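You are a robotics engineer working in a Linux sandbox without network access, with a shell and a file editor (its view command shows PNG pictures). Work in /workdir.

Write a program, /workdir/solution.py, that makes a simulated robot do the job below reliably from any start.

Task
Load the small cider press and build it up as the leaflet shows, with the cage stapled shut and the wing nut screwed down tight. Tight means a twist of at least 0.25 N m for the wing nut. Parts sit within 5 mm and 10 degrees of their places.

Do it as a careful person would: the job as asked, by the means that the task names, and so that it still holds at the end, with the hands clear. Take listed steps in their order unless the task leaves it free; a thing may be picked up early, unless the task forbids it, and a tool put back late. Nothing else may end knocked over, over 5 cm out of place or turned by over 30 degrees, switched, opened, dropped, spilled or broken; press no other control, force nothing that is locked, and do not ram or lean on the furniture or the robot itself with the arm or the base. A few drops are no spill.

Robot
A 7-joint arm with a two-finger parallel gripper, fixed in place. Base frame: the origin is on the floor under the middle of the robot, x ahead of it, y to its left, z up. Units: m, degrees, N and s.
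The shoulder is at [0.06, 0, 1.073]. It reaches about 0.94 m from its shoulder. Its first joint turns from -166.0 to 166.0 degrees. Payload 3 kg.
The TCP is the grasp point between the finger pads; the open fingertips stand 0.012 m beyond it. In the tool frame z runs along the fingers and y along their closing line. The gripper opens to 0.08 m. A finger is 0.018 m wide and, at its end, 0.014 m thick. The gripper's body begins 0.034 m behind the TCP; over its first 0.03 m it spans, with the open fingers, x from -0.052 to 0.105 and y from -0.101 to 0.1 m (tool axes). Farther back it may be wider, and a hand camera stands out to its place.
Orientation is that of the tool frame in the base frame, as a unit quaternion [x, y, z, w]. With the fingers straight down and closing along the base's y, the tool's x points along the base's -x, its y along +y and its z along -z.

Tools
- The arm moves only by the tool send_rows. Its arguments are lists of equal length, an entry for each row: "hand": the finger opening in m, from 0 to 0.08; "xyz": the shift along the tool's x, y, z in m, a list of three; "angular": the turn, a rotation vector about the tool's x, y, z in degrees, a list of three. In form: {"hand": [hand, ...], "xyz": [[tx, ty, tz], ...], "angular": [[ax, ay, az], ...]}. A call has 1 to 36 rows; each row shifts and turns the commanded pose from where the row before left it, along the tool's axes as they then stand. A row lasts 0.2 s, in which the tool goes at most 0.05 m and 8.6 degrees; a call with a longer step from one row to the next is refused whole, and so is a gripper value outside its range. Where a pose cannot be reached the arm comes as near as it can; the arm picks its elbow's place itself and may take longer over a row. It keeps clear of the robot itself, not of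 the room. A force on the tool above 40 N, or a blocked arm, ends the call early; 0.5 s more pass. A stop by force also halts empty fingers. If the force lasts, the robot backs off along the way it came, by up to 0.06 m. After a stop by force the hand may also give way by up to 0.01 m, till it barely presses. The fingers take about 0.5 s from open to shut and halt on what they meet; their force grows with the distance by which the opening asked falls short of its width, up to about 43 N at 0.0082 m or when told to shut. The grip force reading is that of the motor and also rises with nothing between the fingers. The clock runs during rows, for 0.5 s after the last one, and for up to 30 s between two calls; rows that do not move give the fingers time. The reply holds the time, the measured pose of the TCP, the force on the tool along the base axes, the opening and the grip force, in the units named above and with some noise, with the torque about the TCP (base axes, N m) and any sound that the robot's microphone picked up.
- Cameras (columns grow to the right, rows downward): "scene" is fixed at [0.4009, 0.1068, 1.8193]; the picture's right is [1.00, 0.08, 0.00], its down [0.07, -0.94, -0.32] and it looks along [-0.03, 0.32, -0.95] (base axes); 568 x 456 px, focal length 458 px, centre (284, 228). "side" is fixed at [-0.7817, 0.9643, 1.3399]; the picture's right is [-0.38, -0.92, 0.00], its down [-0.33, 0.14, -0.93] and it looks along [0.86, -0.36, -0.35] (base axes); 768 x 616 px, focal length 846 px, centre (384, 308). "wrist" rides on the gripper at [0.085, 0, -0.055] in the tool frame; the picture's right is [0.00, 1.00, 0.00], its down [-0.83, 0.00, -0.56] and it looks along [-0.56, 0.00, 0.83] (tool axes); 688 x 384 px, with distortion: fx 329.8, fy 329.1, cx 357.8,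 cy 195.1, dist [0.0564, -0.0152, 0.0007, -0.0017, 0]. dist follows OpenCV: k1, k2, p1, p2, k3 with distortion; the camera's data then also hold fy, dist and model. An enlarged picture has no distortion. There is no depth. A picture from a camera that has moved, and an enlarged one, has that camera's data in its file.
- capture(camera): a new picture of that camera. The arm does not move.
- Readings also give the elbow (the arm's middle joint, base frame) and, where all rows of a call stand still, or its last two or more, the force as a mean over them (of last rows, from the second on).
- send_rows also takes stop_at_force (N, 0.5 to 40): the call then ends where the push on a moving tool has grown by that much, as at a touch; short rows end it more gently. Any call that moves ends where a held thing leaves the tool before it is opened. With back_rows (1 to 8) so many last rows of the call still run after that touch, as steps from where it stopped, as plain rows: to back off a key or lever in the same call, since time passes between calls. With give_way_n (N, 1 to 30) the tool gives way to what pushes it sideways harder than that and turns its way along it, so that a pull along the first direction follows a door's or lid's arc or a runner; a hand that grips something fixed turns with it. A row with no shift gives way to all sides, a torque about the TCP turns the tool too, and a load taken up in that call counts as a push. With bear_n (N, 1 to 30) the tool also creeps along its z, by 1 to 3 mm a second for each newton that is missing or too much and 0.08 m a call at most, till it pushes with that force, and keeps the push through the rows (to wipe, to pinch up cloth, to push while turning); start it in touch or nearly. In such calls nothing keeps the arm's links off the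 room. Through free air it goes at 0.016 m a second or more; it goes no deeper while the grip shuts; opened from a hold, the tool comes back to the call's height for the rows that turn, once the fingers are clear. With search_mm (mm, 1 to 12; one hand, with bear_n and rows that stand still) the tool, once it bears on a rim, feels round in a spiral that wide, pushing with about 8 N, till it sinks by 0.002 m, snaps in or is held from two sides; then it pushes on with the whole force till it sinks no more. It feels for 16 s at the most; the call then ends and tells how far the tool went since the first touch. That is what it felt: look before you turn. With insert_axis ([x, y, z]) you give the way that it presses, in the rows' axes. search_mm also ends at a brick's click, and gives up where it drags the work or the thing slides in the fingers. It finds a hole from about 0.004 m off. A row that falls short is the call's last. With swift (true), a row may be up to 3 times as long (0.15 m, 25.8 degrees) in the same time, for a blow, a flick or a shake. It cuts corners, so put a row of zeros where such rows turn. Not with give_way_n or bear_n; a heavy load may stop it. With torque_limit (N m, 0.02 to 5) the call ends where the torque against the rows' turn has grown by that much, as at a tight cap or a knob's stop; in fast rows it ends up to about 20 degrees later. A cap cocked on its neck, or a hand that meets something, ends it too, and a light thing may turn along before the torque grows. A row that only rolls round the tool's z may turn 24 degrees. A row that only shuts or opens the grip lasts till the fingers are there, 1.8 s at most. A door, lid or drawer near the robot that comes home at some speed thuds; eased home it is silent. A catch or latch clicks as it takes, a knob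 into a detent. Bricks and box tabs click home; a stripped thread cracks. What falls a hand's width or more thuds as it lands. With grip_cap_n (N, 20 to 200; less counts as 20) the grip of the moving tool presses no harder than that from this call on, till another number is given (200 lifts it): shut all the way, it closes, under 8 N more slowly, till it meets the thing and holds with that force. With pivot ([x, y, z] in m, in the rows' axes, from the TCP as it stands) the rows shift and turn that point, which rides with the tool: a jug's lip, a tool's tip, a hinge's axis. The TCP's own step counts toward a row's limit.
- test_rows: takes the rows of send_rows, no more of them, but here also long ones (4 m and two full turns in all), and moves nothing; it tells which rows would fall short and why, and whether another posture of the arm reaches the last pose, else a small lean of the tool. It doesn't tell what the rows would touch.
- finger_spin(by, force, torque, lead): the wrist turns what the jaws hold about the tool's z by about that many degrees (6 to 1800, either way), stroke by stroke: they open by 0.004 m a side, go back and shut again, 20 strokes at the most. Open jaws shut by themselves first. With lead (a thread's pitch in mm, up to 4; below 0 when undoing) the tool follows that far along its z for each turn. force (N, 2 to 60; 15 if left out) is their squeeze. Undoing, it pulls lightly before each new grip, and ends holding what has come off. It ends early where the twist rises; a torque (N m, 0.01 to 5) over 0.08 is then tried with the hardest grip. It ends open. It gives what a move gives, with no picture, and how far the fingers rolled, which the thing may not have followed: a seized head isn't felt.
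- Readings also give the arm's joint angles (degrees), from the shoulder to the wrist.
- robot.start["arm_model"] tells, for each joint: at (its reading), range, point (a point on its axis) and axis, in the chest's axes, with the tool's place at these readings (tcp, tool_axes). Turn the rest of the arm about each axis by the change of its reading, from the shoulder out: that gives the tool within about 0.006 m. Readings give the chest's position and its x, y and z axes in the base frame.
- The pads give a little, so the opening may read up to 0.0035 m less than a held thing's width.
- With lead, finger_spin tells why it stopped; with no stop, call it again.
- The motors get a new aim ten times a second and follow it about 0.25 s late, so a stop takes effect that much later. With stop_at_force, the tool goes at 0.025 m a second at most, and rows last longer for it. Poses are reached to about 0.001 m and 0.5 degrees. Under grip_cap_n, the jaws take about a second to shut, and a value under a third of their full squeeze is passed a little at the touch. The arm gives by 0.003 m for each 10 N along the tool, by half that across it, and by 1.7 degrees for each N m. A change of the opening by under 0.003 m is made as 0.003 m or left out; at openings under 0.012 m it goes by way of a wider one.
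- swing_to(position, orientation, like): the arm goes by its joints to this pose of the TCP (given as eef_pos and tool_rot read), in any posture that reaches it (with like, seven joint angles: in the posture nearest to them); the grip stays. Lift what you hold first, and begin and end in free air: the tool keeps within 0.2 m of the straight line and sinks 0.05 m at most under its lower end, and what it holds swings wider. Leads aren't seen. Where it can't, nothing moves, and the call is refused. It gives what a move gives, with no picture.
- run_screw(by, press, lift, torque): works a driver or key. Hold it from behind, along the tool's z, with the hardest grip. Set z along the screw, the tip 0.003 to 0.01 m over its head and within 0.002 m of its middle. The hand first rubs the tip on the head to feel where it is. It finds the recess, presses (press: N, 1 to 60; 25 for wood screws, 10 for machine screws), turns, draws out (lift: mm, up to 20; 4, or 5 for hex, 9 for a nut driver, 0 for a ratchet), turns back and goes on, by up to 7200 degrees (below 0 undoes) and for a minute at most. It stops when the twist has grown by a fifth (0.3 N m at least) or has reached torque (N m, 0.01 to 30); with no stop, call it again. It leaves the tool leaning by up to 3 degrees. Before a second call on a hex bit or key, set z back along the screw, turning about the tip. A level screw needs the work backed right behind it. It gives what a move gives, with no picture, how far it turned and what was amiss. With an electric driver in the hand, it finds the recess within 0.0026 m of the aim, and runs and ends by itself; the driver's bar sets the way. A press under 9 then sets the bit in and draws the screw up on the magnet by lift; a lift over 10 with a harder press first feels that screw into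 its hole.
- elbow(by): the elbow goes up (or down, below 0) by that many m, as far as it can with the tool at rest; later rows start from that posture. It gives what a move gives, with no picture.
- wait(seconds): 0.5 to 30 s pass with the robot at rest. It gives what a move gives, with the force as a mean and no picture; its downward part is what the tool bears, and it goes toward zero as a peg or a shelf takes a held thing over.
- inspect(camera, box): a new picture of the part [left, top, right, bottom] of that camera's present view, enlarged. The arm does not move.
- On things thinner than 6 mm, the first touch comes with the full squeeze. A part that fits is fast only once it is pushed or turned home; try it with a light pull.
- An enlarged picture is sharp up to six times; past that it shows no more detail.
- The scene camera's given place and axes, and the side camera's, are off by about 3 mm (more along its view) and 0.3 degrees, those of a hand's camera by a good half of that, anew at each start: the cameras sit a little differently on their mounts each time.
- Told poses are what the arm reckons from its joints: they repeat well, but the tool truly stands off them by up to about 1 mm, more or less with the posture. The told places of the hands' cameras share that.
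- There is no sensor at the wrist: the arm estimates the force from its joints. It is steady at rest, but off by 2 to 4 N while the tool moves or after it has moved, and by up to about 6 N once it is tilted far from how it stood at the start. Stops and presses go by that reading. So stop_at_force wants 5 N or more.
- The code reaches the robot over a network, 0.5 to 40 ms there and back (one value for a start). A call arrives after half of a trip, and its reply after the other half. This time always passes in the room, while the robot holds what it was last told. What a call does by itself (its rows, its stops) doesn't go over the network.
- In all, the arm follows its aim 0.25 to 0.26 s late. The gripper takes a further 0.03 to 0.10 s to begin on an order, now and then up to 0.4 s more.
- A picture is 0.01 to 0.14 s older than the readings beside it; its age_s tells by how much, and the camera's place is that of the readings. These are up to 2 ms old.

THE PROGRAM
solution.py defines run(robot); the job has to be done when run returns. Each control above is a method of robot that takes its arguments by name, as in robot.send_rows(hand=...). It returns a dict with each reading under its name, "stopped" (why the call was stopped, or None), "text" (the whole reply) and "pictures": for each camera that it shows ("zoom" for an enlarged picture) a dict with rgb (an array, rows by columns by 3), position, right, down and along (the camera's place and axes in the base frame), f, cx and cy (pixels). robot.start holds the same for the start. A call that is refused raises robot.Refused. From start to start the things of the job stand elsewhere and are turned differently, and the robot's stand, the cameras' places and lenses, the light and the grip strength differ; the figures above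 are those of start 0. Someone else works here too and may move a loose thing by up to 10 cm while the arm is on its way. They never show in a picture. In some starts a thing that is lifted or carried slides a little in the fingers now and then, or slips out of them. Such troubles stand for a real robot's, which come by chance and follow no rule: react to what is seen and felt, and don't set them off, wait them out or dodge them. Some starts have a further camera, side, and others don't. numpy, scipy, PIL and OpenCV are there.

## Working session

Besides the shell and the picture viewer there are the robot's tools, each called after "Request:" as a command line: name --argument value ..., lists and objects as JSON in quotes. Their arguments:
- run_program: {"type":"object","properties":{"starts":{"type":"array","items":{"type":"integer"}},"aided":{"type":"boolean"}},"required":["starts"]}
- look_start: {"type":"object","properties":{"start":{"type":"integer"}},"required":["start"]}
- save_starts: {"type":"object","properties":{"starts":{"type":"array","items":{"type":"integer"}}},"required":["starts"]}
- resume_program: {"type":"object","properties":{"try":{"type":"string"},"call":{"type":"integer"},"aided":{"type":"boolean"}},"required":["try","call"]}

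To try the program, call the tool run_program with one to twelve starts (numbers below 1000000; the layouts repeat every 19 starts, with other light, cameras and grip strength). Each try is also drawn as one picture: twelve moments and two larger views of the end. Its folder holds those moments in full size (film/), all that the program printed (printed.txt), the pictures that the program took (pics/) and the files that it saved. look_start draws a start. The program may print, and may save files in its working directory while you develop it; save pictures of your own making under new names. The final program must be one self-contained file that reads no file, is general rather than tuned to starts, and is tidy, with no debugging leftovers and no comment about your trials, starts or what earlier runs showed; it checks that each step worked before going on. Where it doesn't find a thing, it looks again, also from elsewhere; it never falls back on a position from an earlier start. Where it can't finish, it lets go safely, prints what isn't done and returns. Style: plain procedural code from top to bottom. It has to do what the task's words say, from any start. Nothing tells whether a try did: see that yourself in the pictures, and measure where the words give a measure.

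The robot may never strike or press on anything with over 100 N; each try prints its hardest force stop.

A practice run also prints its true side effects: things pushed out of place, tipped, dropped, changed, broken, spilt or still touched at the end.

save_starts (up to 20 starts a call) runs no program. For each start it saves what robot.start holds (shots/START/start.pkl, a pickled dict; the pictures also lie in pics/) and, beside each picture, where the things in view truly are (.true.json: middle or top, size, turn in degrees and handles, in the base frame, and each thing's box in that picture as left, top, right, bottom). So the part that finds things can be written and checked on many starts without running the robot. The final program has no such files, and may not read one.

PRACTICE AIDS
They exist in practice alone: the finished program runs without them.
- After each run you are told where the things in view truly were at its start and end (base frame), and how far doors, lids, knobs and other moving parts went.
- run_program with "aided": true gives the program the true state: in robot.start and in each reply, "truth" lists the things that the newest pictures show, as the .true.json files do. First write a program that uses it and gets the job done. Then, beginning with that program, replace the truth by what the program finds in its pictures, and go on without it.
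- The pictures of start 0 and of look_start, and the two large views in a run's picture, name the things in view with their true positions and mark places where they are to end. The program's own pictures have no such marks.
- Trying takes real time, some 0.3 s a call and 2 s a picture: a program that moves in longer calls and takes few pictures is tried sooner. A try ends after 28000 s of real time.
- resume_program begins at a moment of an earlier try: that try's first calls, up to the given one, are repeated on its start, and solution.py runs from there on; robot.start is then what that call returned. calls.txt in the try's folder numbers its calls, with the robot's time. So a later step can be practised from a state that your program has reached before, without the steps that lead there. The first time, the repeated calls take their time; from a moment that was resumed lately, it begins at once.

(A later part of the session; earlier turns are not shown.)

```bash
cd /workdir && cat src/c_arm.py
```

```text
# ---------------------------------------------------------------- the arm

REACH = 0.7145  # from the shoulder to the wrist joint, with the elbow still a little bent


def read_arm(w, reply):
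    """Take the readings of a reply into the world's state."""
    tool = shift(*reply['eef_pos'])
    tool[:3, :3] = Rotation.from_quat(reply['tool_rot']).as_matrix()
    w.update(tool=tool, joints=np.array(reply['joint angles'], float), width=reply['grip_width'],
             force=np.array(reply.get('mean force', reply['force']), float), moment=np.array(reply['moment'], float),
             stopped=reply['stopped'], said=reply['text'])


def arm_chain(start):
    """Joint axes and tool pose in the base frame, at the readings of the start."""
    model = start['arm_model']
    chest = shift(*start['chest position'])
    chest[:3, :3] = np.array(start['chest axes']).T
    tool = shift(*model['tcp'])
    tool[:3, :3] = Rotation.from_matrix(np.array(model['tool_axes']).T).as_matrix()
    return dict(at=np.array(model['at']), limits=np.array(model['range']), points=apply(chest, model['point']),
                axes=unit(np.array(model['axis']) @ chest[:3, :3].T), tool=chest @ tool)


def forward(chain, joints):
    """Tool pose, and the point and axis of each joint, at these joint angles."""
    rotation, offset = np.eye(3), np.zeros(3)
    points, axes = np.empty((7, 3)), np.empty((7, 3))
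    for i, angle in enumerate(np.radians(joints - chain['at'])):
        points[i], axes[i] = rotation @ chain['points'][i] + offset, rotation @ chain['axes'][i]
        rotation = rotation @ cv2.Rodrigues(chain['axes'][i] * angle)[0]
        offset = points[i] - rotation @ chain['points'][i]
    moved = shift(*offset)
    moved[:3, :3] = rotation
    return moved @ chain['tool'], points, axes


def solve_joints(chain, pose, joints, swivel=0.8):
    """Joint angles near the given ones that reach a pose with some room to spare, or None."""
    if wrist_distance(chain, pose) > REACH + 0.002:
        return None
    low, high = chain['limits'].T + np.array([[6], [-6]])
    low[3] = 33
    joints, ease = np.clip(joints, low, high), np.array([1, 1, swivel, 1, 1, 1, 1])
    for _ in range(40):
        now, points, axes = forward(chain, joints)
        twist = cv2.Rodrigues(pose[:3, :3] @ now[:3, :3].T)[0].ravel()
        error = np.r_[pose[:3, 3] - now[:3, 3], 0.3 * twist]
        if np.linalg.norm(error) < 0.0005:
            return joints
        jacobian = np.vstack([np.cross(axes, now[:3, 3] - points).T, 0.3 * axes.T]) * ease
        step = jacobian.T @ np.linalg.solve(jacobian @ jacobian.T + 2e-5 * np.eye(6), error) * ease
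        joints = np.clip(joints + np.degrees(step) / max(1, np.abs(step).max() / 0.35), low, high)
    return None


def wrist_distance(chain, pose):
    """The least distance from the shoulder to the wrist joint with the tool at a pose."""
    behind = inverse(pose)[:3] @ np.r_[chain['points'][0], 1] - [0, 0, -0.207]
    return np.hypot(np.hypot(behind[0], behind[1]) - 0.088, behind[2])


def bearing(chain, point):
    """Direction and level distance of a point from the shoulder."""
    x, y = (point - chain['points'][0])[:2]
    return np.degrees(np.arctan2(y, x)), np.hypot(x, y)


def elbow_aside(chain, joints):
    """How far the elbow stands from the upright plane through the shoulder and the wrist."""
    points = forward(chain, joints)[1]
    return abs((points[3] - points[0]) @ turn(z=bearing(chain, points[4])[0])[:3, 1])


def twist_and_lean(pose):
    """Split a tool's orientation into a yaw and a lean from straight down."""
    axis = np.cross([0, 0, -1], pose[:3, 2])
    lean = unit(axis) * np.degrees(np.arccos(np.clip(-pose[2, 2], -1, 1)))
    yaw = yaw_of(turn(*-lean) @ pose)
    return yaw, turn(z=-yaw)[:3, :3] @ lean


def tool_pose(point, yaw, lean=0.0):
    """The tool at a point, its x towards yaw; a lean above 0 lifts the camera's side."""
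    return shift(*point) @ turn(z=yaw) @ turn(x=180) @ turn(y=lean)


def posture(chain, pose):
    """The usual posture for a pose, elbow up, or None where it is out of reach."""
    azimuth = bearing(chain, apply(pose, [0, 0, -0.207]))[0]
    roll = wrap(225 + azimuth - twist_and_lean(pose)[0]) - 45
    for seed in [roll] + ([roll - 360 * np.sign(roll + 45)] if abs(roll + 45) > 150 else []):
        joints = solve_joints(chain, pose, np.array([azimuth, 35, 0, 90, 0, 55, seed]), swivel=0.2)
        if joints is not None and elbow_aside(chain, joints) < 0.08:
            return joints
    return None


def arm_clearance(chain, joints, obstacles, most):
    """The least gap between the forearm and wrist, taken as a row of balls, and the obstacles or the bench."""
    _, points, axes = forward(chain, joints)
    line = points[4] + np.outer([0, 0.07, 0.14, 0.21, 0.28], unit(points[3] - points[4]))
    side = np.outer([1, 1, 0.8, 0.3, 0], axes[5]) * 0.07
    balls = np.vstack([line, line + side, line - side, points[6] - 0.107 * axes[6]])
    for shape, pose in obstacles:
        local = apply(inverse(pose), balls)
        if np.linalg.norm(local - shape['middle'], axis=1).min() < shape['radius'] + 0.065 + most:
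            nearest = np.linalg.norm(local[:, None] - shape['probes'][::4], axis=2).min()
            if shape['radius'] > 0.2:
                nearest = min(nearest, gap_to_points(shape, local, 0.1))
            most = min(most, nearest - 0.062)
    return min(most, balls[:, 2].min() - BENCH - 0.065)


def send(w, poses, opening=None, **options):
    """Send one row for each pose. Returns False if the call was stopped."""
    if opening is not None:
        w['opening'] = float(np.clip(opening, 0, 0.08))
    for first in range(0, len(poses), 36):
        rows = poses[first:first + 36]
        steps = [inverse(a) @ b for a, b in zip([w['aim']] + rows, rows)]
        read_arm(w, w['robot'].send_rows(hand=[w['opening']] * len(steps), xyz=[s[:3, 3].tolist() for s in steps],
                                         angular=[rotation_of(s).tolist() for s in steps], **options))
        distance, angle = apart(rows[-1], w['tool'])
        if w['stopped'] or distance > 0.012 or angle > 4:
            w['aim'] = w['tool']
            return False
        w['aim'] = rows[-1]
    return True


def move(w, poses, step=0.04, opening=None, **options):
    """Go through the poses in even rows of at most this length. Returns False if stopped on the way."""
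    poses = [w['aim']] + list(poses)
    lengths = [max(d / step, a / min(8, 2 + 200 * step)) for d, a in map(apart, poses, poses[1:])]
    rows, done = [], 0
    for i in range(1, len(poses)):
        bends = i == len(poses) - 1 or unit(poses[i][:3, 3] - poses[i - 1][:3, 3]) @ unit(poses[i + 1][:3, 3] - poses[i][:3, 3]) < 0.95
        if bends:
            marks = np.r_[0, np.cumsum(lengths[done:i])] + 1e-9 * np.arange(i - done + 1)
            count = max(1, int(np.ceil(marks[-1] - 1e-6)))
            for place in np.interp(np.arange(1, count + 1) * marks[-1] / count, marks, np.arange(done, i + 1)):
                k = min(int(place), i - 1)
                rows.append(between(poses[k], poses[k + 1], place - k))
            done = i
    return send(w, rows, opening, **options)


def settle(w, tolerance=0.0005):
    """In free air, take up what is left between the pose aimed at and the one reached."""
    goal = w['aim']
    for _ in range(3):
        distance, angle = apart(goal, w['tool'])
        if distance < tolerance and angle < 0.35:
            break
        w['aim'] = between(goal, w['tool'], 0.8)
        send(w, [goal, goal])
    w['aim'] = goal


def set_fingers(w, opening, **options):
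    send(w, [w['aim']], opening, **options)


def obstacles_of(w, without=()):
    return [body(t) for t in w['things'] if t is not w['held'] and not any(t is other for other in without)]


def carried(w, tool, opening=None):
    """The gripper and what it holds, with the tool at a pose."""
    bodies = gripper(tool, max(w['width'], w['opening']) if opening is None else opening)
    if w['held']:
        bodies.append((SHAPES[w['held']['kind']], tool @ w['held']['in_hand']))
    return bodies


def level_way(w, goal, goal_joints, pull, turning):
    """Poses from here to above the goal: a line pulled towards the shoulder, with the turn made in a part of it."""
    chain, start = w['chain'], w['aim']
    (yaw0, lean0), (yaw1, lean1) = twist_and_lean(start), twist_and_lean(goal)
    (azimuth0, radius0), (azimuth1, radius1) = bearing(chain, start[:3, 3]), bearing(chain, goal[:3, 3])
    free = azimuth1 - azimuth0 - (goal_joints[6] - w['joints'][6])
    change = free + wrap(yaw1 - yaw0 - free)
    count = int(max(apart(start, goal)[0] / 0.025, max(abs(change), np.linalg.norm(lean1 - lean0)) / 12 / np.ptp(turning), pull / 0.01, 2))
    poses = []
    for share in np.linspace(0, 1, count + 1):
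        point = between(start, goal, share)[:3, 3]
        azimuth, radius = bearing(chain, point)
        wanted = max(radius - pull * min(1, 4 * share, 4 - 4 * share), min(radius, 0.5), min(0.42, radius0, radius1))
        point[:2] += (wanted - radius) * turn(z=azimuth)[:2, 0]
        part = np.interp(share, turning, [0, 1])
        yaw = yaw0 + part * (change - azimuth1 + azimuth0) + azimuth - azimuth0
        poses.append(shift(*point) @ turn(z=yaw) @ turn(*(lean0 + part * (lean1 - lean0))) @ turn(x=180))
    return poses


def find_way(w, goal, goal_joints, opening=None):
    """A way to the goal that rises only as far as it must to clear everything, or None."""
    chain, obstacles, margin = w['chain'], obstacles_of(w), 0.016
    for pull, turning in ((0, (0, 1)), (0, (0.5, 1)), (0, (0, 0.5)), (0.12, (0.2, 0.8)), (0.3, (0.25, 0.75))):
        poses = level_way(w, goal, goal_joints, pull, turning)
        heights, joints, floor = [], w['joints'], min(poses[0][2, 3], goal[2, 3])
        for pose in poses:
            pose[2, 3] = max(floor, heights[-1] - 0.06) if heights else pose[2, 3]
            while pose[2, 3] < 1.3:
                bodies = carried(w, pose, opening)
                if lowest(bodies) >= margin and clearance(bodies, obstacles, margin) >= margin:
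                    reached = solve_joints(chain, pose, joints)
                    if reached is not None and arm_clearance(chain, reached, obstacles, margin) >= margin:
                        joints = reached
                        break
                pose[2, 3] += 0.015
            else:
                break
            heights.append(pose[2, 3])
        if len(heights) < len(poses) or abs(joints[6] - goal_joints[6]) > 90:
            continue
        heights[-1] = max(heights[-1], goal[2, 3])
        heights = np.max([heights, heights[:1] + heights[:-1], heights[1:] + heights[-1:]], axis=0)
        heights = np.minimum(np.maximum.accumulate(heights), np.maximum.accumulate(heights[::-1])[::-1])
        joints = w['joints']
        for pose, height in zip(poses, heights):
            pose[2, 3] = height
            joints = joints if joints is None else solve_joints(chain, pose, joints)
        if joints is not None:
            return poses + [goal]
    return None


def travel(w, goal, opening=None):
    """Go to a pose over everything in the way. Returns False if there is no way or the move was stopped."""
    goal_joints = posture(w['chain'], goal)
    widest = None if opening is None else max(opening, w['opening'])
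    way = None if goal_joints is None else find_way(w, goal, goal_joints, widest)
    if way is None:
        return False
    step = 0.028 if w['held'] else 0.045
    if opening is not None and abs(opening - w['opening']) > 0.002 and way[0][2, 3] > w['aim'][2, 3] + 0.002:
        if not move(w, way[:1], step):
            return False
        way = way[1:]
    if not move(w, way[:-1], step, opening):
        return False
    if elbow_aside(w['chain'], w['joints']) > 0.08:
        read_arm(w, w['robot'].elbow(by=0.15))
    return move(w, way[-1:], step)
```

```bash
cd /workdir && cat src/f_plan.py src/g_look.py src/h_handle.py src/i_run.py
```

```text
# ---------------------------------------------------------------- choosing grasps

ORDER = ('bundle', 'cage', 'staple', 'board', 'block', 'plate', 'nut')

# Where the parts go in the press: x and z in mm; a second one goes opposite the first.
PLACES = dict(bundle=(0, FLOOR), cage=(0, FLOOR), staple=(EYE_X, FLOOR + EYE_TOP), board=(0, FLOOR + 62),
              block=(19.1, FLOOR + 94), plate=(0, FLOOR + 114), nut=(0, SPINDLE_TOP - 4))
COUNTS = dict(bundle=2, cage=2, staple=2, board=2, block=2, plate=1, nut=1)

# Where the fingers can hold a part: the point (mm), the direction of the pads' faces, the width (mm) and a cost.
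HOLDS = dict(
    bundle=[((0, 31, 52), 0, 46, 0)] + [((x, 30.5, 56), 0, 45, 0.3) for x in (-19, 19)],
    cage=[((*spun(np.array([0, 61.2]), a), 86), a, 9, abs(a) / 60) for a in SLAT_ANGLES[1:-1]],
    staple=[((0, 0, 16), 0, 28, 0), ((0, 0, 22.5), 90, 10, 0.5)],
    board=[((x, 25, 32), 0, 14, abs(x) / 50) for x in (-32, -19.3, 0, 19.3, 32)] + [((0, 25, 44.7), 90, 16, 3)],
    block=[((0, y, 19.5), 90, 18, abs(y) / 50) for y in (-38, -30, -21, 0, 21, 30, 38)],
    plate=[((0, 0, 22.5), a, 28, 0) for a in range(0, 180, 20)],
    nut=[((0, 0, 14), 0, 26, 0), ((0, 0, 19), 90, 58, 1.5)])
LEANS = (0, 9, -9, 17, -17, 24, -24, 31, -31, 38, -38, 45, -45, 52, 60)


def places_of(w, kind):
    x, z = PLACES[kind]
    return [w['press']['pose'] @ turn(z=180 * side) @ shift(x * MM, 0, z * MM) for side in range(COUNTS[kind])]


def twins(kind, pose):
    """The poses in which a part looks the same."""
    return [pose @ turn(z=angle) for angle in range(0, 360, max(30, SYMMETRY.get(kind, 360)))]


def raised(pose, height):
    return shift(z=height) @ pose


def grasps_of(w, kind):
    """All grasps of a kind of part, in its frame, the cheapest first."""
    if kind not in w['grasps']:
        grasps = [dict(pose=tool_pose(np.array(point) * MM, yaw + flip, lean), width=width * MM, lean=lean,
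                       cost=cost + abs(lean) / 70 + 0.15 * (lean < 0))
                  for point, yaw, width, cost in HOLDS[kind] for flip in (0, 180) for lean in LEANS]
        w['grasps'][kind] = sorted((g for g in grasps if clearance(gripper(g['pose'], g['width'] + 0.005), [(SHAPES[kind], np.eye(4))]) > 0.0004),
                                   key=lambda g: g['cost'])
    return w['grasps'][kind]


def column_room(bodies, obstacles, least, most):
    """The least gap, up to most, that some bodies have on a way straight up; it stops at one under the least."""
    for height in (0, 0.02, 0.05, 0.09, 0.01, 0.035, 0.07, 0.12):
        most = clearance([(shape, raised(pose, height)) for shape, pose in bodies], obstacles, most)
        if most < least:
            break
    return most


def tightness(w, tool, opening, obstacles):
    """0 where the arm has ample room to come straight down to a pose, more where it has less, and infinite where it can't."""
    if lowest([(HAND, tool)]) < 0.006 or lowest(fingers(tool, opening)) < 0.0008:
        return np.inf
    if max(wrist_distance(w['chain'], raised(tool, height)) for height in (0, 0.1)) > REACH:
        return np.inf
    hand_room = column_room([(HAND, tool)], obstacles, 0.003, 0.009)
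    if hand_room < 0.003:
        return np.inf
    finger_room = column_room(fingers(tool, opening), obstacles, 0.0006, 0.003)
    joints = posture(w['chain'], tool)
    if finger_room < 0.0006 or joints is None or arm_clearance(w['chain'], joints, obstacles, 0.005) < 0.005:
        return np.inf
    return (0.009 - hand_room) / 0.004 + (0.003 - finger_room) / 0.002 + max(0, abs(joints[6] + 45) - 140) / 30


def way_out(w, thing, pose, tool, width):
    """The level shift that a part needs before it can be lifted straight up, or None."""
    if thing['kind'] == 'staple' or thing.get('placed'):
        return np.zeros(3)
    obstacles, part = obstacles_of(w, [thing]), [(SHAPES[thing['kind']], pose)]
    least = min(clearance([(part[0][0], raised(pose, 0.002))], obstacles, 0.002), 0.002) - 0.0005
    if column_room([(part[0][0], raised(pose, 0.004))], obstacles, least, 0.002) >= least:
        return np.zeros(3)
    outward = bearing_from(w['press']['pose'], apply(pose, part[0][0]['middle']))
    for length in (0.01, 0.02, 0.035):
        for angle in (0, 40, -40, 80, -80):
            aside = length * turn(z=outward + angle)[:3, 0]
            ways = [[(shape, shift(*(share * aside + [0, 0, 0.002])) @ p) for shape, p in part + gripper(tool, width)] for share in (0.3, 0.65, 1)]
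            if all(clearance(bodies, obstacles, 0.002) >= least for bodies in ways) and column_room(ways[-1], obstacles, 0.003, 0.003) >= 0.003:
                return aside
    return None


def bearing_from(pose, point):
    return np.degrees(np.arctan2(point[1] - pose[1, 3], point[0] - pose[0, 3]))


def pick_option(w, thing, grasp, skew=0):
    """How to pick a part up by a grasp, or None. With a skew, the closing fingers turn the part by that angle."""
    point = apply(thing['pose'], grasp['pose'][:3, 3])
    pose = shift(*point) @ turn(z=skew) @ shift(*-point) @ thing['pose']
    tool, obstacles = pose @ grasp['pose'], obstacles_of(w, [thing])
    needed = grasp['width'] / np.cos(np.radians(skew)) + 0.02 * np.tan(np.radians(abs(skew)))
    for spare, cost in ((0.014, 0), (0.006, 0.6)):
        opening = max(needed + spare, 0.014)
        if opening > 0.08 or clearance(gripper(tool, opening), [body(thing)], 0.002) < 0.0003:
            continue
        cost += tightness(w, tool, opening, obstacles) + abs(skew) / 12
        if np.isfinite(cost) and (not skew or clearance([(SHAPES[thing['kind']], pose)], obstacles, 0.002) >= 0.002):
            aside = way_out(w, thing, pose, tool, grasp['width'])
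            if aside is not None:
                return dict(thing=thing, grasp=grasp, skew=skew, opening=opening, aside=aside, cost=cost + grasp['cost'])
    return None


def release_opening(width):
    return max(width + 0.004, 0.013)


def set_down_pose(w, kind, place):
    """Where a part is let go. The second bundle stands off to leave room for a finger; its cage half pushes it home."""
    second = any(thing['kind'] == kind and thing.get('placed') for thing in w['things'])
    return place @ shift(y=dict(bundle=3.5 if second else 1, cage=0.5, board=0.5).get(kind, 0) * MM)


def plan_direct(w, things, places):
    """The best way to take one of some parts straight to one of the places, or None."""
    kind, best = things[0]['kind'], None
    for grasp in grasps_of(w, kind):
        if best and grasp['cost'] >= best['cost']:
            break
        if kind == 'nut' and grasp['lean']:
            continue
        picks = [pick for pick in (pick_option(w, thing, grasp) for thing in things) if pick]
        for pick in sorted(picks, key=lambda p: p['cost'])[:1]:
            for goal in (twin for place in places for twin in twins(kind, place)):
                tool = set_down_pose(w, kind, goal) @ grasp['pose']
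                cost = pick['cost'] + tightness(w, tool, release_opening(grasp['width']), obstacles_of(w, [pick['thing']]))
                cost += abs(wrap(yaw_of(goal) - yaw_of(pick['thing']['pose']))) / 900
                if cost < (best['cost'] if best else np.inf):
                    best = dict(pick, goal=goal, cost=cost)
    return best


def best_pick(w, thing, enough=0.0):
    """The best way to pick a part up at all, or None; the search ends at one that costs no more than enough."""
    best = None
    for skew in (0, 20, -20, 35, -35):
        for grasp in grasps_of(w, thing['kind']):
            if best and (best['cost'] <= enough or grasp['cost'] + abs(skew) / 12 >= best['cost']):
                break
            pick = pick_option(w, thing, grasp, skew)
            if pick and (best is None or pick['cost'] < best['cost']):
                best = pick
    return best


# ---------------------------------------------------------------- looking

LOOSE = ('plate', 'bundle', 'bundle', 'holder', 'board', 'board', 'cage', 'cage', 'block', 'block', 'nut')


def require(done, what):
    if not done:
        raise RuntimeError(what)


def scene_aim(w):
    lens = w['lens']['scene']
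    return lens['position'] + lens['along'] * (BENCH - lens['position'][2]) / lens['along'][2]


def park(w):
    """Take the arm out of the scene camera's view of the bench."""
    middle = bearing(w['chain'], scene_aim(w))[0]
    azimuth = middle - 100 * (1 if middle > 0 else -1)
    return travel(w, tool_pose(apply(shift(*w['chain']['points'][0]) @ turn(z=azimuth), [0.42, 0, 0.08]), azimuth + 180))


def look_at(w, point, distance, choices):
    """Aim the wrist camera at a point, by the first of some (yaw from the robot's line, lean) that it can reach."""
    for yaw, lean in choices:
        tool = tool_pose([0, 0, 0], bearing(w['chain'], point)[0] + yaw, lean)
        tool[:3, 3] = point - apply(tool @ w['mount'], [0, 0, distance])
        if posture(w['chain'], tool) is not None and clearance(gripper(tool, 0.08), obstacles_of(w)) > 0.017 and travel(w, tool):
            return True
    return False


def staples_in(holder):
    return [holder @ shift(0, y * MM, 26 * MM) for y in (-28, 28)]


def measure_press(w):
    """Look at the press from three sides, to place it exactly and to learn how the wrist camera sits."""
    shape, press, views = SHAPES['press'], w['press']['pose'], []
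    for yaw in (90, 180, 270):
        if look_at(w, apply(press, [0, 0, 0.08]), 0.33, [(yaw, 15), (yaw, 0), (yaw + 0.3 * (180 - yaw), 0)]):
            views.append(wrist_view(w, apply(press, shape['corners'])))
    require(len(views) > 1, 'the press cannot be looked at')
    press = match_edges(views[1], shape, [press], shifts_within(0.018, MM))[0]
    w['mount_error']['wrist'], press = calibrate(views, press)
    require(min(edge_support(view, shape, press) for view in views) > 0.5, 'the press is not where it was seen')
    correction = shift(*(press - w['press']['pose'])[:3, 3])
    told = camera_pose(w['lens']['scene'])
    w['mount_error']['scene'] = inverse(told) @ correction @ told
    for thing in w['things']:
        thing['pose'] = correction @ thing['pose']
    w['press']['pose'] = press


def survey(w):
    """Find the press, the leaflet and the parts."""
    park(w)
    view = scene_view(w, scene_aim(w) + level(circle(0.62), 0))
    press = find_press(view, w['chain'], scene_aim(w), 0.5)
    require(press is not None, 'the press is not to be seen')
    w['press'] = dict(kind='press', pose=press)
    w['things'] = [w['press'], dict(kind='leaflet', pose=find_leaflet(view, press)[1])]
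    w['things'] += find_parts(view, LOOSE, press[:3, 3], 0.62, obstacles_of(w))
    w['things'] += [dict(kind='staple', pose=pose) for thing in w['things'] if thing['kind'] == 'holder' for pose in staples_in(thing['pose'])]
    measure_press(w)


def others_in_view(w, thing):
    """All that may hide a thing, with what the hand holds."""
    return obstacles_of(w, [thing]) + (carried(w, w['tool'])[3:] if thing is not w['held'] else [])


def refit(w, view, thing, reach=0.008):
    """Place a thing anew if the picture shows it near its last place. Returns whether it does."""
    shape, others = SHAPES[thing['kind']], others_in_view(w, thing)
    centre = shift(*middle_of(thing))
    turned = [centre @ turn(z=angle) @ inverse(centre) @ thing['pose'] for angle in (-6, -3, 0, 3, 6)]
    poses = [fit(view, shape, pose, others) for pose in [thing['pose'], *match_edges(view, shape, turned, shifts_within(reach, MM), others, 2)]]
    mark, pose = max(((edge_support(view, shape, pose, others), pose) for pose in poses), key=lambda f: f[0])
    if mark > 0.45:
        thing['pose'] = pose
    return mark > 0.45


def see_hold(w, view):
    """Find how the held part sits in the fingers. Returns whether the picture shows it there."""
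    held, tool = w['held'], view['tool']
    shape, pose = SHAPES[held['kind']], tool @ held['in_hand']
    poses = [pose]
    for _ in range(2):
        poses = [fit_motion(view, [(shape, pose)], tool, (5, 0.7, 5, 1.5, 8, 2)) @ pose for pose in poses]
        mark, best = max(((edge_support(view, shape, pose), pose) for pose in poses), key=lambda f: f[0])
        if mark > 0.7:
            break
        slides = shifts_within(0.012, 1.5 * MM)[:, [0, 2, 1]] @ tool[:3, :3].T
        poses = [best, *match_edges(view, shape, [tool @ turn(y=angle) @ held['in_hand'] for angle in range(-24, 25, 4)], slides, count=4)]
    if mark > 0.4:
        held['in_hand'] = inverse(tool) @ best
    return mark > 0.4


def see_press(w, view):
    """Move the press, with all that is in it, to where this picture shows it: the arm's own error differs with its posture."""
    group = [thing for thing in w['things'] if thing is w['press'] or thing.get('placed')]
    motion = fit_motion(view, [body(thing) for thing in group], w['press']['pose'], (0.5, 0.5, 0.01, 0.01, 0.01, 0.01),
                        carried(w, w['tool'])[3:], (1.5, 1, 0.7, 0.5))
    for thing in group:
        thing['pose'] = motion @ thing['pose']


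# ---------------------------------------------------------------- picking up and setting down

GRIP = dict(bundle=25)

# The way into the press, as offsets (mm) from the place. The hand stops at the first and looks.
WAYS_IN = dict(
    bundle=[(0, 6, 28), (0, 3, 14), (0, 0, 9)],
    cage=[(0, 14, 26), (0, 8, 16), (0, -1.5, 16), (0, 0, 15)],
    staple=[(0, 0, 30), (0, 0, 24)],
    board=[(0, 4, 42), (0, 0, 34)],
    block=[(0, 0, 16), (0, 0, 9)],
    plate=[(0, 0, 57), (0, 0, 51)],
    nut=[(0, 0, 14), (0, 0, 8)])


def tool_for(pick):
    """The tool's pose for a pick, at the part's present place, and the part's pose once the fingers have closed."""
    point = apply(pick['thing']['pose'], pick['grasp']['pose'][:3, 3])
    pose = shift(*point) @ turn(z=pick['skew']) @ shift(*-point) @ pick['thing']['pose']
    return pose @ pick['grasp']['pose'], pose


def pick_up(w, pick):
    """Look twice at a part, grip it and lift it. Returns False, with empty fingers, if any of that fails."""
    thing, grasp = pick['thing'], pick['grasp']
    planned = tool_for(pick)[0]
    if not travel(w, raised(planned, 0.07), pick['opening']):
        return False
    for height in (0.028, 0):
        require(refit(w, wrist_view(w), thing), 'lost sight')
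        tool, pose = tool_for(pick)
        if not move(w, [raised(tool, max(height, 0.02)), raised(tool, height)], 0.012 if height else 0.004, stop_at_force=None if height else 12):
            return False
    settle(w)
    set_fingers(w, 0, grip_cap_n=GRIP.get(thing['kind'], 200))
    require(abs(w['width'] - grasp['width']) < 0.005, 'grip width')
    w['held'], thing['in_hand'], thing['placed'] = thing, inverse(w['tool']) @ pose, False
    thing['in_hand'][1, 3] = inverse(grasp['pose'])[1, 3]
    start = w['aim']
    way = [shift(*pick['aside'] * share) @ raised(start, 0.003) for share in (0, 1)]
    move(w, way + [raised(way[-1], 0.03)], 0.006)
    require(see_hold(w, wrist_view(w)), 'not in hand')
    return True


def adapted(w, kind, goal):
    """A part's goal, made to suit the parts that it rests on as they were seen."""
    cages, boards = ([thing['pose'] for thing in w['things'] if thing['kind'] == k and thing.get('placed')] for k in ('cage', 'board'))
    if kind in ('staple', 'block'):
        poses, marks = (cages, (EYE_X, EYE_Y)) if kind == 'staple' else (boards, (PLACES['block'][0], 25))
        ends = [apply(inverse(goal) @ pose, np.array([[x * marks[0], marks[1], 0] for x in (-1, 1)]) * MM) for pose in poses]
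        low, high = sorted((min(pair, key=lambda p: abs(p[0])) for pair in ends), key=lambda p: p[1])
        middle = (low + high) / 2
        return goal @ shift(middle[0], middle[1] * (kind == 'staple')) @ turn(z=np.degrees(np.arctan2(*(high - low)[1::-1])) - 90)
    if kind == 'board':
        cage = min((inverse(goal) @ pose for pose in cages), key=lambda pose: abs(yaw_of(pose)))
        return goal @ shift(0.7 * cage[0, 3], 0.5 * cage[1, 3] + 0.5 * MM)
    return set_down_pose(w, kind, goal)


def let_go(w, width):
    thing = w['held']
    thing['pose'], w['held'] = w['tool'] @ thing['in_hand'], None
    set_fingers(w, release_opening(width))


def put_in(w, pick):
    """Carry the held part to its goal in the press, lower it and let go. Returns whether it went home."""
    thing, kind = w['held'], w['held']['kind']
    goal = inverse(w['press']['pose']) @ pick['goal']

    def tool_at(offset):
        return adapted(w, kind, w['press']['pose'] @ goal) @ shift(*np.array(offset) * MM) @ inverse(thing['in_hand'])

    require(travel(w, tool_at(WAYS_IN[kind][0])), 'no way')
    view = wrist_view(w)
    require(see_hold(w, view), 'not in hand')
    see_press(w, view)
    move(w, [tool_at(offset) for offset in WAYS_IN[kind]], 0.005, stop_at_force=15)
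    settle(w)
    move(w, [tool_at((0, 0, -1.5))], 0.0025, stop_at_force=8)
    print(kind, 'down', ((inverse(tool_at((0, 0, 0))) @ w['tool'])[:3, 3] / MM).round(1), round((w['tool'] - tool_at((0, 0, 0)))[2, 3] / MM, 1), w['stopped'], w['force'])
    if kind == 'nut':
        return True
    let_go(w, pick['grasp']['width'])
    thing['pose'], thing['placed'] = adapted(w, kind, w['press']['pose'] @ goal), True
    move(w, [raised(w['aim'], 0.025)], 0.006, stop_at_force=15)
    move(w, [raised(w['aim'], 0.045)], 0.02)
    view = wrist_view(w)
    see_press(w, view)
    seen = refit(w, view, thing)
    error = inverse(w['press']['pose'] @ goal) @ thing['pose']
    print(kind, seen, (error[:3, 3] / MM).round(1), round(yaw_of(error), 1))
    return True


# ---------------------------------------------------------------- the job

def free_places(w, kind):
    shape = SHAPES[kind]
    taken = [middle_of(thing) for thing in w['things'] if thing['kind'] == kind and thing.get('placed')]
    return [place for place in places_of(w, kind) if all(np.linalg.norm(apply(place, shape['middle']) - point) > 0.015 for point in taken)]


def build(w):
    for kind in ORDER:
        while free_places(w, kind):
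            loose = [thing for thing in w['things'] if thing['kind'] == kind and not thing.get('placed')]
            pick = plan_direct(w, loose, free_places(w, kind))
            require(pick, 'no plan')
            require(pick_up(w, pick), 'pick')
            put_in(w, pick)
            if kind == 'nut':
                return


def new_world(robot):
    start = robot.start
    w = dict(robot=robot, chain=arm_chain(start), lens=start['pictures'], things=[], grasps={}, held=None, opening=0.08,
             mount_error=dict(scene=np.eye(4), wrist=np.eye(4)))
    read_arm(w, start)
    w.update(aim=w['tool'], mount=inverse(w['tool']) @ camera_pose(start['pictures']['wrist']))
    return w


def run(robot):
    w = new_world(robot)
    try:
        survey(w)
        build(w)
    except RuntimeError as trouble:
        print('Not done:', trouble)
```

```bash
cd /workdir && cat src/d_vision.py src/e_find.py
```

```text
# ---------------------------------------------------------------- pictures

def camera_pose(picture):
    pose = shift(*picture['position'])
    pose[:3, :3] = Rotation.from_matrix(np.c_[picture['right'], picture['down'], picture['along']]).as_matrix()
    return pose


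def make_view(w, camera, picture):
    """A picture with its camera's pose, put right by what is known of that camera's mount."""
    told = camera_pose(picture)
    view = dict(camera=camera, told=told, pose=told @ w['mount_error'][camera], f=picture['f'],
                centre=np.array([picture['cx'], picture['cy']]), rgb=picture['rgb'], hand=[],
                log=cv2.GaussianBlur(np.log(picture['rgb'].astype(np.float32) + 15), (0, 0), 0.7))
    if camera == 'wrist':
        view['tool'] = told @ inverse(w['mount'])
        view['hand'] = fingers(view['tool'], w['width'])
    return view


def project(view, points):
    local = apply(inverse(view['pose']), points)
    return view['centre'] + view['f'] * local[..., :2] / np.maximum(local[..., 2:], 1e-3)


def on_level(view, pixels, z):
    """Where the rays through some pixels meet the level z."""
    flat = (np.atleast_2d(pixels) - view['centre']) / view['f']
    rays = np.c_[flat, np.ones(len(flat))] @ view['pose'][:3, :3].T
    return view['pose'][:3, 3] + rays * (z - view['pose'][2, 3]) / np.minimum(rays[:, 2:], -1e-3)


def in_picture(view, pixels, border=3):
    return ((pixels > border) & (pixels < np.array(view['rgb'].shape[1::-1]) - border)).all(-1)


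def enlarge(w, camera, centre, width):
    """A new picture of a part of a camera's view, so many pixels wide."""
    size = np.array(w['lens'][camera]['rgb'].shape[1::-1])
    span = size * np.clip(width / size[0], 1 / 6, 1)
    corner = np.clip(centre - span / 2, 0, size - span)
    reply = w['robot'].inspect(camera=camera, box=[int(round(v)) for v in (*corner, *(corner + span))])
    return make_view(w, camera, reply['pictures']['zoom'])


def wrist_view(w, points=None, border=25):
    """A picture from the wrist, enlarged about some points if given."""
    lens = w['lens']['wrist']
    size = np.array(lens['rgb'].shape[1::-1])
    if points is None:
        return enlarge(w, 'wrist', size / 2, size[0])
    whole = dict(pose=w['tool'] @ w['mount'], f=lens['f'], centre=np.array([lens['cx'], lens['cy']]))
    pixels = np.clip(project(whole, points), 0, size)
    low, high = pixels.min(0) - border, pixels.max(0) + border
    return enlarge(w, 'wrist', (low + high) / 2, ((high - low) / size).max() * size[0])


def scene_view(w, points):
    """One sharp picture of the part of the scene camera's view that holds the points, joined from enlarged ones."""
    lens = w['lens']['scene']
    size = np.array(lens['rgb'].shape[1::-1])
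    whole = dict(pose=camera_pose(lens), f=lens['f'], centre=np.array([lens['cx'], lens['cy']]))
    pixels = np.clip(project(whole, points), 0, size)
    low, high = pixels.min(0), pixels.max(0)
    scale = (lens['position'][2] - BENCH) / lens['f'] / MM
    span = size / scale
    centre = (whole['centre'] - low) * scale
    joined = np.zeros((*((high - low) * scale).astype(int)[::-1], 3), np.uint8)
    columns, rows = (np.linspace(a + s / 2, b - s / 2, int(np.ceil((b - a) / (0.96 * s)))) for a, b, s in zip(low, high, span))
    for x in columns:
        for y in rows:
            tile = enlarge(w, 'scene', np.array([x, y]), span[0])
            k = lens['f'] * scale / tile['f']
            warp = np.c_[k * np.eye(2), centre - 0.5 - k * (tile['centre'] - 0.5)]
            cv2.warpAffine(tile['rgb'], warp, joined.shape[1::-1], joined, borderMode=cv2.BORDER_TRANSPARENT)
    return make_view(w, 'scene', dict(lens, rgb=joined, f=lens['f'] * scale, cx=centre[0], cy=centre[1]))


# ---------------------------------------------------------------- fitting shapes to edges

def hidden(points, eye, shape, pose):
    """Which points a shape hides from the eye."""
    back = inverse(pose)
    points, eye = apply(back, points), apply(back, eye)
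    rays = unit(eye - points)
    near = np.linalg.norm(np.cross(shape['middle'] - points, rays), axis=1) < shape['radius']
    out = np.zeros(len(points), bool)
    if near.any():
        slope = rays[near] @ shape['planes'][:, :3].T
        slope[np.abs(slope) < 1e-9] = 1e-9
        meet = -(points[near] @ shape['planes'][:, :3].T + shape['planes'][:, 3] + 1e-4) / slope
        enter = np.maximum.reduceat(np.where(slope < 0, meet, 0), shape['first'], axis=1)
        leave = np.minimum.reduceat(np.where(slope > 0, meet, 9), shape['first'], axis=1)
        out[near] = (np.maximum(enter, 0) < leave).any(1)
    return out


def seen_edges(view, shape, pose, others=(), most=700):
    """The edge samples of a shape that a view shows: points, pixels, normals in the picture, and which lie on an outline."""
    eye = view['pose'][:3, 3]
    rays = unit(apply(inverse(pose), eye) - shape['points'])
    left, right = (shape['left'] * rays).sum(1) > 0, (shape['right'] * rays).sum(1) > 0
    index = np.flatnonzero(((left ^ right) | (shape['sharp'] & left)) & (np.abs((shape['along'] * rays).sum(1)) < 0.9))
    index = index[in_picture(view, project(view, apply(pose, shape['points'][index])))]
    index = index[::1 + len(index) // most]
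    for other, other_pose in [(shape, pose), *others]:
        index = index[~hidden(apply(pose, shape['points'][index]), eye, other, other_pose)]
    points = apply(pose, shape['points'][index])
    pixels = project(view, points)
    along = unit(project(view, points + 1e-4 * shape['along'][index] @ pose[:3, :3].T) - pixels)
    return points, pixels, along[:, ::-1] * [-1, 1], (left ^ right)[index]


def nearest_edges(view, pixels, normals, spread):
    """Along each normal, the offset to the picture's nearest strong edge, and its strength from 0 to 1."""
    offsets = np.arange(-2.5 * spread - 1, 2.5 * spread + 1.01, 0.5)
    profile = 0
    for aside in (-1.5, 0, 1.5):
        places = (pixels + aside * normals[:, ::-1] * [-1, 1] - 0.5)[:, None] + offsets[:, None] * normals[:, None]
        profile = profile + cv2.remap(view['log'], places.astype(np.float32), None, cv2.INTER_LINEAR, borderMode=cv2.BORDER_REPLICATE) / 3
    slope = np.linalg.norm(profile[:, 2:] - profile[:, :-2], axis=2)
    before, here, after = slope[:, :-2], slope[:, 1:-1], slope[:, 2:]
    offsets = offsets[2:-2] + 0.25 * (before - after) / np.minimum(before - 2 * here + after, -1e-6)
    peaks = here * ((here >= before) & (here > after))
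    best = np.arange(len(pixels)), (peaks ** 2 / (peaks ** 2 + 0.15 ** 2) * np.exp(-0.5 * (offsets / spread) ** 2)).argmax(1)
    return offsets[best] * (peaks[best] > 0), peaks[best] ** 2 / (peaks[best] ** 2 + 0.06 ** 2)


def pixels_per_mm(view, point):
    return view['f'] * MM / np.linalg.norm(point - view['pose'][:3, 3])


def edge_terms(view, shape, pose, others, spread):
    """Edge points, the pixels that each goes along its normal per m that it moves, its offset and its weight."""
    points, pixels, normals, _ = seen_edges(view, shape, pose, others)
    if not len(points):
        return points, points, np.zeros(0), np.zeros(0)
    spread = max(1.3, spread * pixels_per_mm(view, points.mean(0)))
    offsets, strength = nearest_edges(view, pixels, normals, spread)
    local = apply(inverse(view['pose']), points)
    slopes = np.c_[normals, -(normals * local[:, :2]).sum(1) / local[:, 2]] * view['f'] / local[:, 2:]
    return points, slopes @ view['pose'][:3, :3].T, offsets, strength / (1 + (2 * offsets / spread) ** 2)


def motion_terms(points, slopes, frame):
    """Pixels per mm of shift and per degree of turn about the axes of a frame."""
    axes = frame[:3, :3]
    return np.c_[slopes @ axes * MM, np.radians(np.cross(points - frame[:3, 3], slopes) @ axes)]


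def nudge(change):
    return shift(*(change[:3] * MM)) @ turn(*change[3:])


ON_BENCH = np.array([30, 30, 0.01, 0.01, 0.01, 30])
SPREADS = (3, 2, 1.5, 1, 0.7, 0.5, 0.5)


def fit_motion(view, bodies, frame, freedom, others=(), spreads=SPREADS):
    """The motion that lays some bodies together on to the edges of a picture.

    The freedom tells how far they may shift (mm) and turn (degrees) along the
    axes of the frame, and the spreads how far (mm) edges are sought in each round.
    """
    motion, total, stiffness = np.eye(4), np.zeros(6), 4 / np.asarray(freedom, float) ** 2
    for spread in spreads:
        matrix, vector = np.diag(stiffness), -stiffness * total
        moved = [(shape, motion @ pose) for shape, pose in bodies]
        for i, (shape, pose) in enumerate(moved):
            points, slopes, offsets, weights = edge_terms(view, shape, pose, [*moved[:i], *moved[i + 1:], *others, *view['hand']], spread)
            terms = motion_terms(points, slopes, motion @ frame)
            matrix, vector = matrix + terms.T @ (terms * weights[:, None]), vector + terms.T @ (weights * offsets)
        change = np.linalg.solve(matrix, vector) * (1.3 if spread > 1 else 1)
        motion, total = motion @ frame @ nudge(change) @ inverse(frame), total + change
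    return motion


def fit(view, shape, pose, others=(), freedom=ON_BENCH, spreads=SPREADS):
    """The pose near a given one at which a shape lies on the edges of a picture."""
    return fit_motion(view, [(shape, pose)], shift(*apply(pose, shape['middle'])), freedom, others, spreads) @ pose


def edge_support(view, shape, pose, others=()):
    """From 0 to 1, how well a picture bears out a shape's outlines at a pose."""
    points, pixels, normals, outline = seen_edges(view, shape, pose, [*others, *view['hand']])
    if not outline.any():
        return 0.0
    tolerance = max(1.3, 0.6 * pixels_per_mm(view, points.mean(0)))
    offsets, strength = nearest_edges(view, pixels[outline], normals[outline], 1.5 * tolerance)
    return float((strength * np.exp(-0.5 * (offsets / tolerance) ** 2)).sum() / max(outline.sum(), 40))


def calibrate(views, press):
    """Fit the error of a camera's mount together with the place of the press. Returns both."""
    error, total = np.eye(4), np.zeros(12)
    stiffness = 10 / np.array([2, 2, 2, 0.2, 0.2, 0.2, *ON_BENCH]) ** 2
    for spread in (6, 5, 4, 3, 3, 2, 2, 1.5, 1.5, 1, 1, 1, 0.7, 0.7):
        matrix, vector = np.diag(stiffness), -stiffness * total
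        for view in views:
            view['pose'] = view['told'] @ error
            points, slopes, offsets, weights = edge_terms(view, SHAPES['press'], press, view['hand'], spread)
            terms = np.c_[-motion_terms(points, slopes, view['pose']), motion_terms(points, slopes, press)]
            matrix, vector = matrix + terms.T @ (terms * weights[:, None]), vector + terms.T @ (weights * offsets)
        change = np.linalg.solve(matrix, vector)
        error, press, total = error @ nudge(change[:6]), press @ nudge(change[6:]), total + change
    return error, press


# ---------------------------------------------------------------- finding things

# Log red/green, log green/blue and log green of each thing against the bench's wood: the mean and the spread.
COLOURS = {
    'press': ((0.75, -0.1, -0.8), (0.25, 0.12, 0.5)), 'plate': ((0.73, -0.12, -0.75), (0.22, 0.1, 0.4)),
    'leaflet': ((-0.19, -0.22, 0.5), (0.07, 0.08, 0.5)), 'nut': ((-0.2, -0.25, -0.95), (0.11, 0.13, 0.4)),
    'bundle': ((-0.02, 0.25, 0.42), (0.06, 0.07, 0.35)), 'cage': ((0.12, 0.13, -0.2), (0.08, 0.13, 0.5)),
    'block': ((0.21, 0.09, -0.3), (0.07, 0.09, 0.35)), 'board': ((0.065, 0.14, 0.1), (0.06, 0.06, 0.45)),
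    'holder': ((0, 0.125, 0.47), (0.05, 0.06, 0.3)), 'staple': ((0, 0.55, 0.5), (0.1, 0.15, 0.5)),
    'bench': ((0, 0.02, 0), (0.08, 0.08, 0.6)), 'iron': ((-0.2, -0.25, -1.15), (0.15, 0.18, 0.6)),
}
SYMMETRY = dict(plate=10, nut=180, block=180, holder=180, staple=180)


def likeness(view, kind):
    """From 0 to 1, how much each pixel has the colour of a kind of thing."""
    if 'tones' not in view:
        tones = view['log'] @ np.float32([[1, 0, 0], [-1, 1, 1], [0, -1, 0]])
        some = tones[::4, ::4].reshape(-1, 3)
        wood = some[(some[:, 0] > 0) & (some[:, 0] < 0.4) & (some[:, 1] > 0.12) & (some[:, 1] < 0.45)]
        view['tones'] = tones - np.median(wood if len(wood) > 50 else some, axis=0)
    mean, spread = np.float32(COLOURS[kind])
    return np.exp(-0.5 * (((view['tones'] - mean) / spread) ** 2).sum(2))


def bench_mask(view):
    """The hull of the largest wooden face in a picture."""
    wood = cv2.morphologyEx((likeness(view, 'bench') > 0.3).astype(np.uint8), cv2.MORPH_OPEN, np.ones((7, 7)))
    outlines = cv2.findContours(wood, cv2.RETR_EXTERNAL, cv2.CHAIN_APPROX_SIMPLE)[0]
    if view['camera'] == 'wrist' or not outlines:
        return np.ones_like(wood)
    return cv2.dilate(cv2.fillConvexPoly(wood * 0, cv2.convexHull(max(outlines, key=cv2.contourArea)), 1), np.ones((15, 15)))


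def silhouette(view, bodies):
    mask = np.zeros(view['rgb'].shape[:2], np.uint8)
    for shape, pose in bodies:
        for solid in shape['solids']:
            cv2.fillConvexPoly(mask, cv2.convexHull(np.clip(project(view, apply(pose, solid)), -9999, 9999).astype(np.int32)), 1)
    return mask > 0


def sample(image, pixels):
    return cv2.remap(image, (pixels - 0.5).astype(np.float32), None, cv2.INTER_LINEAR)


def edge_field(view):
    """The direction of the edges as a doubled angle, near 1 in length where they are strong."""
    if 'field' not in view:
        slope = (cv2.Sobel(view['log'], -1, 1, 0) + 1j * cv2.Sobel(view['log'], -1, 0, 1)) / 8
        field = (slope ** 2).sum(2) / ((np.abs(slope) ** 2).sum(2) + 0.045 ** 2)
        blur = 1.3 * max(1, pixels_per_mm(view, on_level(view, view['centre'], BENCH + 0.03)[0]))
        view['field'] = cv2.GaussianBlur(np.dstack([field.real, field.imag]).astype(np.float32), (0, 0), blur)
    return view['field']


def grid(reach, step):
    line = np.arange(-reach, reach + step / 2, step)
    return np.stack([*np.meshgrid(line, line), np.zeros((len(line), len(line)))], axis=2)


def shifts_within(reach, step):
    return grid(reach, step).reshape(-1, 3)


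def colour_spots(view, kind, centre, reach, others, count, height=None):
    """The places on the bench, about a centre, that have most of a thing's colour."""
    shape, step = SHAPES[kind], 4 * MM
    points = grid(reach, step) + [*centre[:2], BENCH + (0.7 * shape['high'][2] if height is None else height)]
    free, pixels = bench_mask(view) * ~silhouette(view, [*others, *view['hand']]), project(view, points)
    colour, edges = (cv2.GaussianBlur(sample(image * free, pixels), (0, 0), 0.25 * shape['radius'] / step)
                     for image in (likeness(view, kind), np.linalg.norm(edge_field(view), axis=2) ** 2))
    amount = colour * np.sqrt(edges)
    spots = []
    while len(spots) < count and amount.max() > 0.01:
        spots.append(points.reshape(-1, 3)[amount.argmax()])
        amount[np.linalg.norm(points - spots[-1], axis=2) < 0.7 * shape['radius']] = 0
    return spots


def match_edges(view, shape, poses, shifts, others=(), count=1):
    """Of all the poses with all the shifts, the few that lay most of a shape's edges on the picture's."""
    found, covered = [], silhouette(view, [*others, *view['hand']]).astype(np.float32)
    for pose in poses:
        points, _, normals, outline = seen_edges(view, shape, pose, most=220)
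        if len(points) > 10:
            pixels = project(view, shifts[:, None] + points)
            doubled = np.c_[normals[:, 0] ** 2 - normals[:, 1] ** 2, 2 * normals.prod(1)] * (0.5 + outline[:, None])
            field = sample(edge_field(view), pixels) * (1 - sample(covered, pixels))[..., None]
            marks = np.einsum('spk,pk->s', field, doubled) / (0.5 + outline).sum()
            found.append((marks.max(), shift(*shifts[marks.argmax()]) @ pose))
    return [pose for _, pose in sorted(found, key=lambda f: -f[0])[:count]]


def evidence(view, kind, pose, others=()):
    """From 0 to 1, how well a picture bears out a thing at a pose, by its outlines and its colour."""
    shape = SHAPES[kind]
    whole = silhouette(view, [(shape, pose)])
    seen = whole & ~silhouette(view, [*others, *view['hand']])
    if seen.sum() < max(30, 0.3 * whole.sum()):
        return 0.0
    mark = edge_support(view, shape, pose, others) * min(1, likeness(view, kind)[seen].mean() / 0.4)
    if kind == 'cage':
        eyes = apply(pose, np.vstack([level(circle(5.4, x, EYE_Y, 12), EYE_TOP) for x in (-EYE_X, EYE_X)]) * MM)
        mark *= 0.6 + sample(likeness(view, 'iron'), project(view, eyes)[None]).mean()
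    return mark


def search(view, kind, centre, reach, others, rests=(np.eye(4),)):
    """Where a thing of a kind most likely lies on the bench about a centre: (evidence, pose)."""
    shape = SHAPES[kind]
    shifts = shifts_within(0.45 * shape['radius'] + 0.006, 2.5 * MM)
    turns = np.arange(0, SYMMETRY.get(kind, 360), np.clip(0.4 / shape['radius'], 6, 10))
    best = 0.0, None
    for spot in colour_spots(view, kind, centre, reach, others, 5):
        for rest in rests:
            middle = apply(rest, shape['middle'])
            poses = [shift(*spot[:2], BENCH) @ turn(z=angle) @ shift(*-middle[:2]) @ rest for angle in turns]
            poses = [fit(view, shape, pose, others) for pose in match_edges(view, shape, poses, shifts, others, 3)]
            if kind == 'cage' and poses:
                poses += [fit(view, shape, poses[0] @ turn(z=angle), others) for angle in SLAT_ANGLES[[2, 3, 5, 6]]]
            found = [(evidence(view, kind, pose, others), pose) for pose in poses if clearance([(shape, pose)], others, 0) > -0.006]
            best = max([best, *found], key=lambda f: f[0])
        if best[0] > 0.6:
            break
    return best


def find_parts(view, kinds, centre, reach, others):
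    """Find things of these kinds. The surest are taken first, so that they don't distract from the rest."""
    found, missing = [], list(kinds)
    for needed in (0.5, 0.4, 0.3):
        for kind in list(missing):
            mark, pose = search(view, kind, centre, reach, others + [body(thing) for thing in found])
            if mark > needed:
                found.append(dict(kind=kind, pose=pose))
                missing.remove(kind)
    return found


def find_press(view, chain, centre, reach):
    """The press by its red tray, with its spout on the robot's side; None if the picture doesn't show it."""
    shape = SHAPES['press']
    for spot in colour_spots(view, 'press', centre, reach, [], 1, FLOOR * MM):
        poses = [shift(*spot[:2], BENCH) @ turn(z=angle) for angle in bearing(chain, spot)[0] - 90 + np.arange(-88, 89, 4)]
        pose = match_edges(view, shape, poses, shifts_within(0.02, 2.5 * MM))[0]
        pose = fit(view, shape, pose)
        if evidence(view, 'press', pose) > 0.2:
            return pose
    return None


def find_leaflet(view, press):
    """The leaflet that stands behind the press: (evidence, pose)."""
    shape, paper = SHAPES['leaflet'], cv2.GaussianBlur(likeness(view, 'leaflet'), (0, 0), 2)
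    along, up = np.linspace(-0.2, 0.2, 30), np.linspace(0.05, 0.6, 8)
    inside = np.vstack([level(np.c_[along, 0 * along + 0.006], 0.012), *[np.outer(up, [0, 0.135, 0.27]) + [x, 0, 0] for x in (-0.203, 0.203)]])
    outside = np.vstack([level(np.c_[along, 0 * along - 0.008], 0), *[np.outer(up, [0, 0.135, 0.27]) + [x, 0, 0] for x in (-0.219, 0.219)]])
    shifts = grid(0.3, 5 * MM)[40:100].reshape(-1, 3) @ press[:3, :3].T
    found = []
    for angle in range(-30, 31, 2):
        pose = press @ shift(y=0.2) @ turn(z=angle)
        marks = sum(sign * sample(paper, project(view, shifts[:, None] + apply(pose, points))).mean(1)
                    for sign, points in ((1, inside), (-1, outside)))
        found.append((marks.max(), shift(*shifts[marks.argmax()]) @ pose))
    mark, pose = max(found, key=lambda f: f[0])
    return mark, fit(view, shape, pose, spreads=(4, 3, 2))
```

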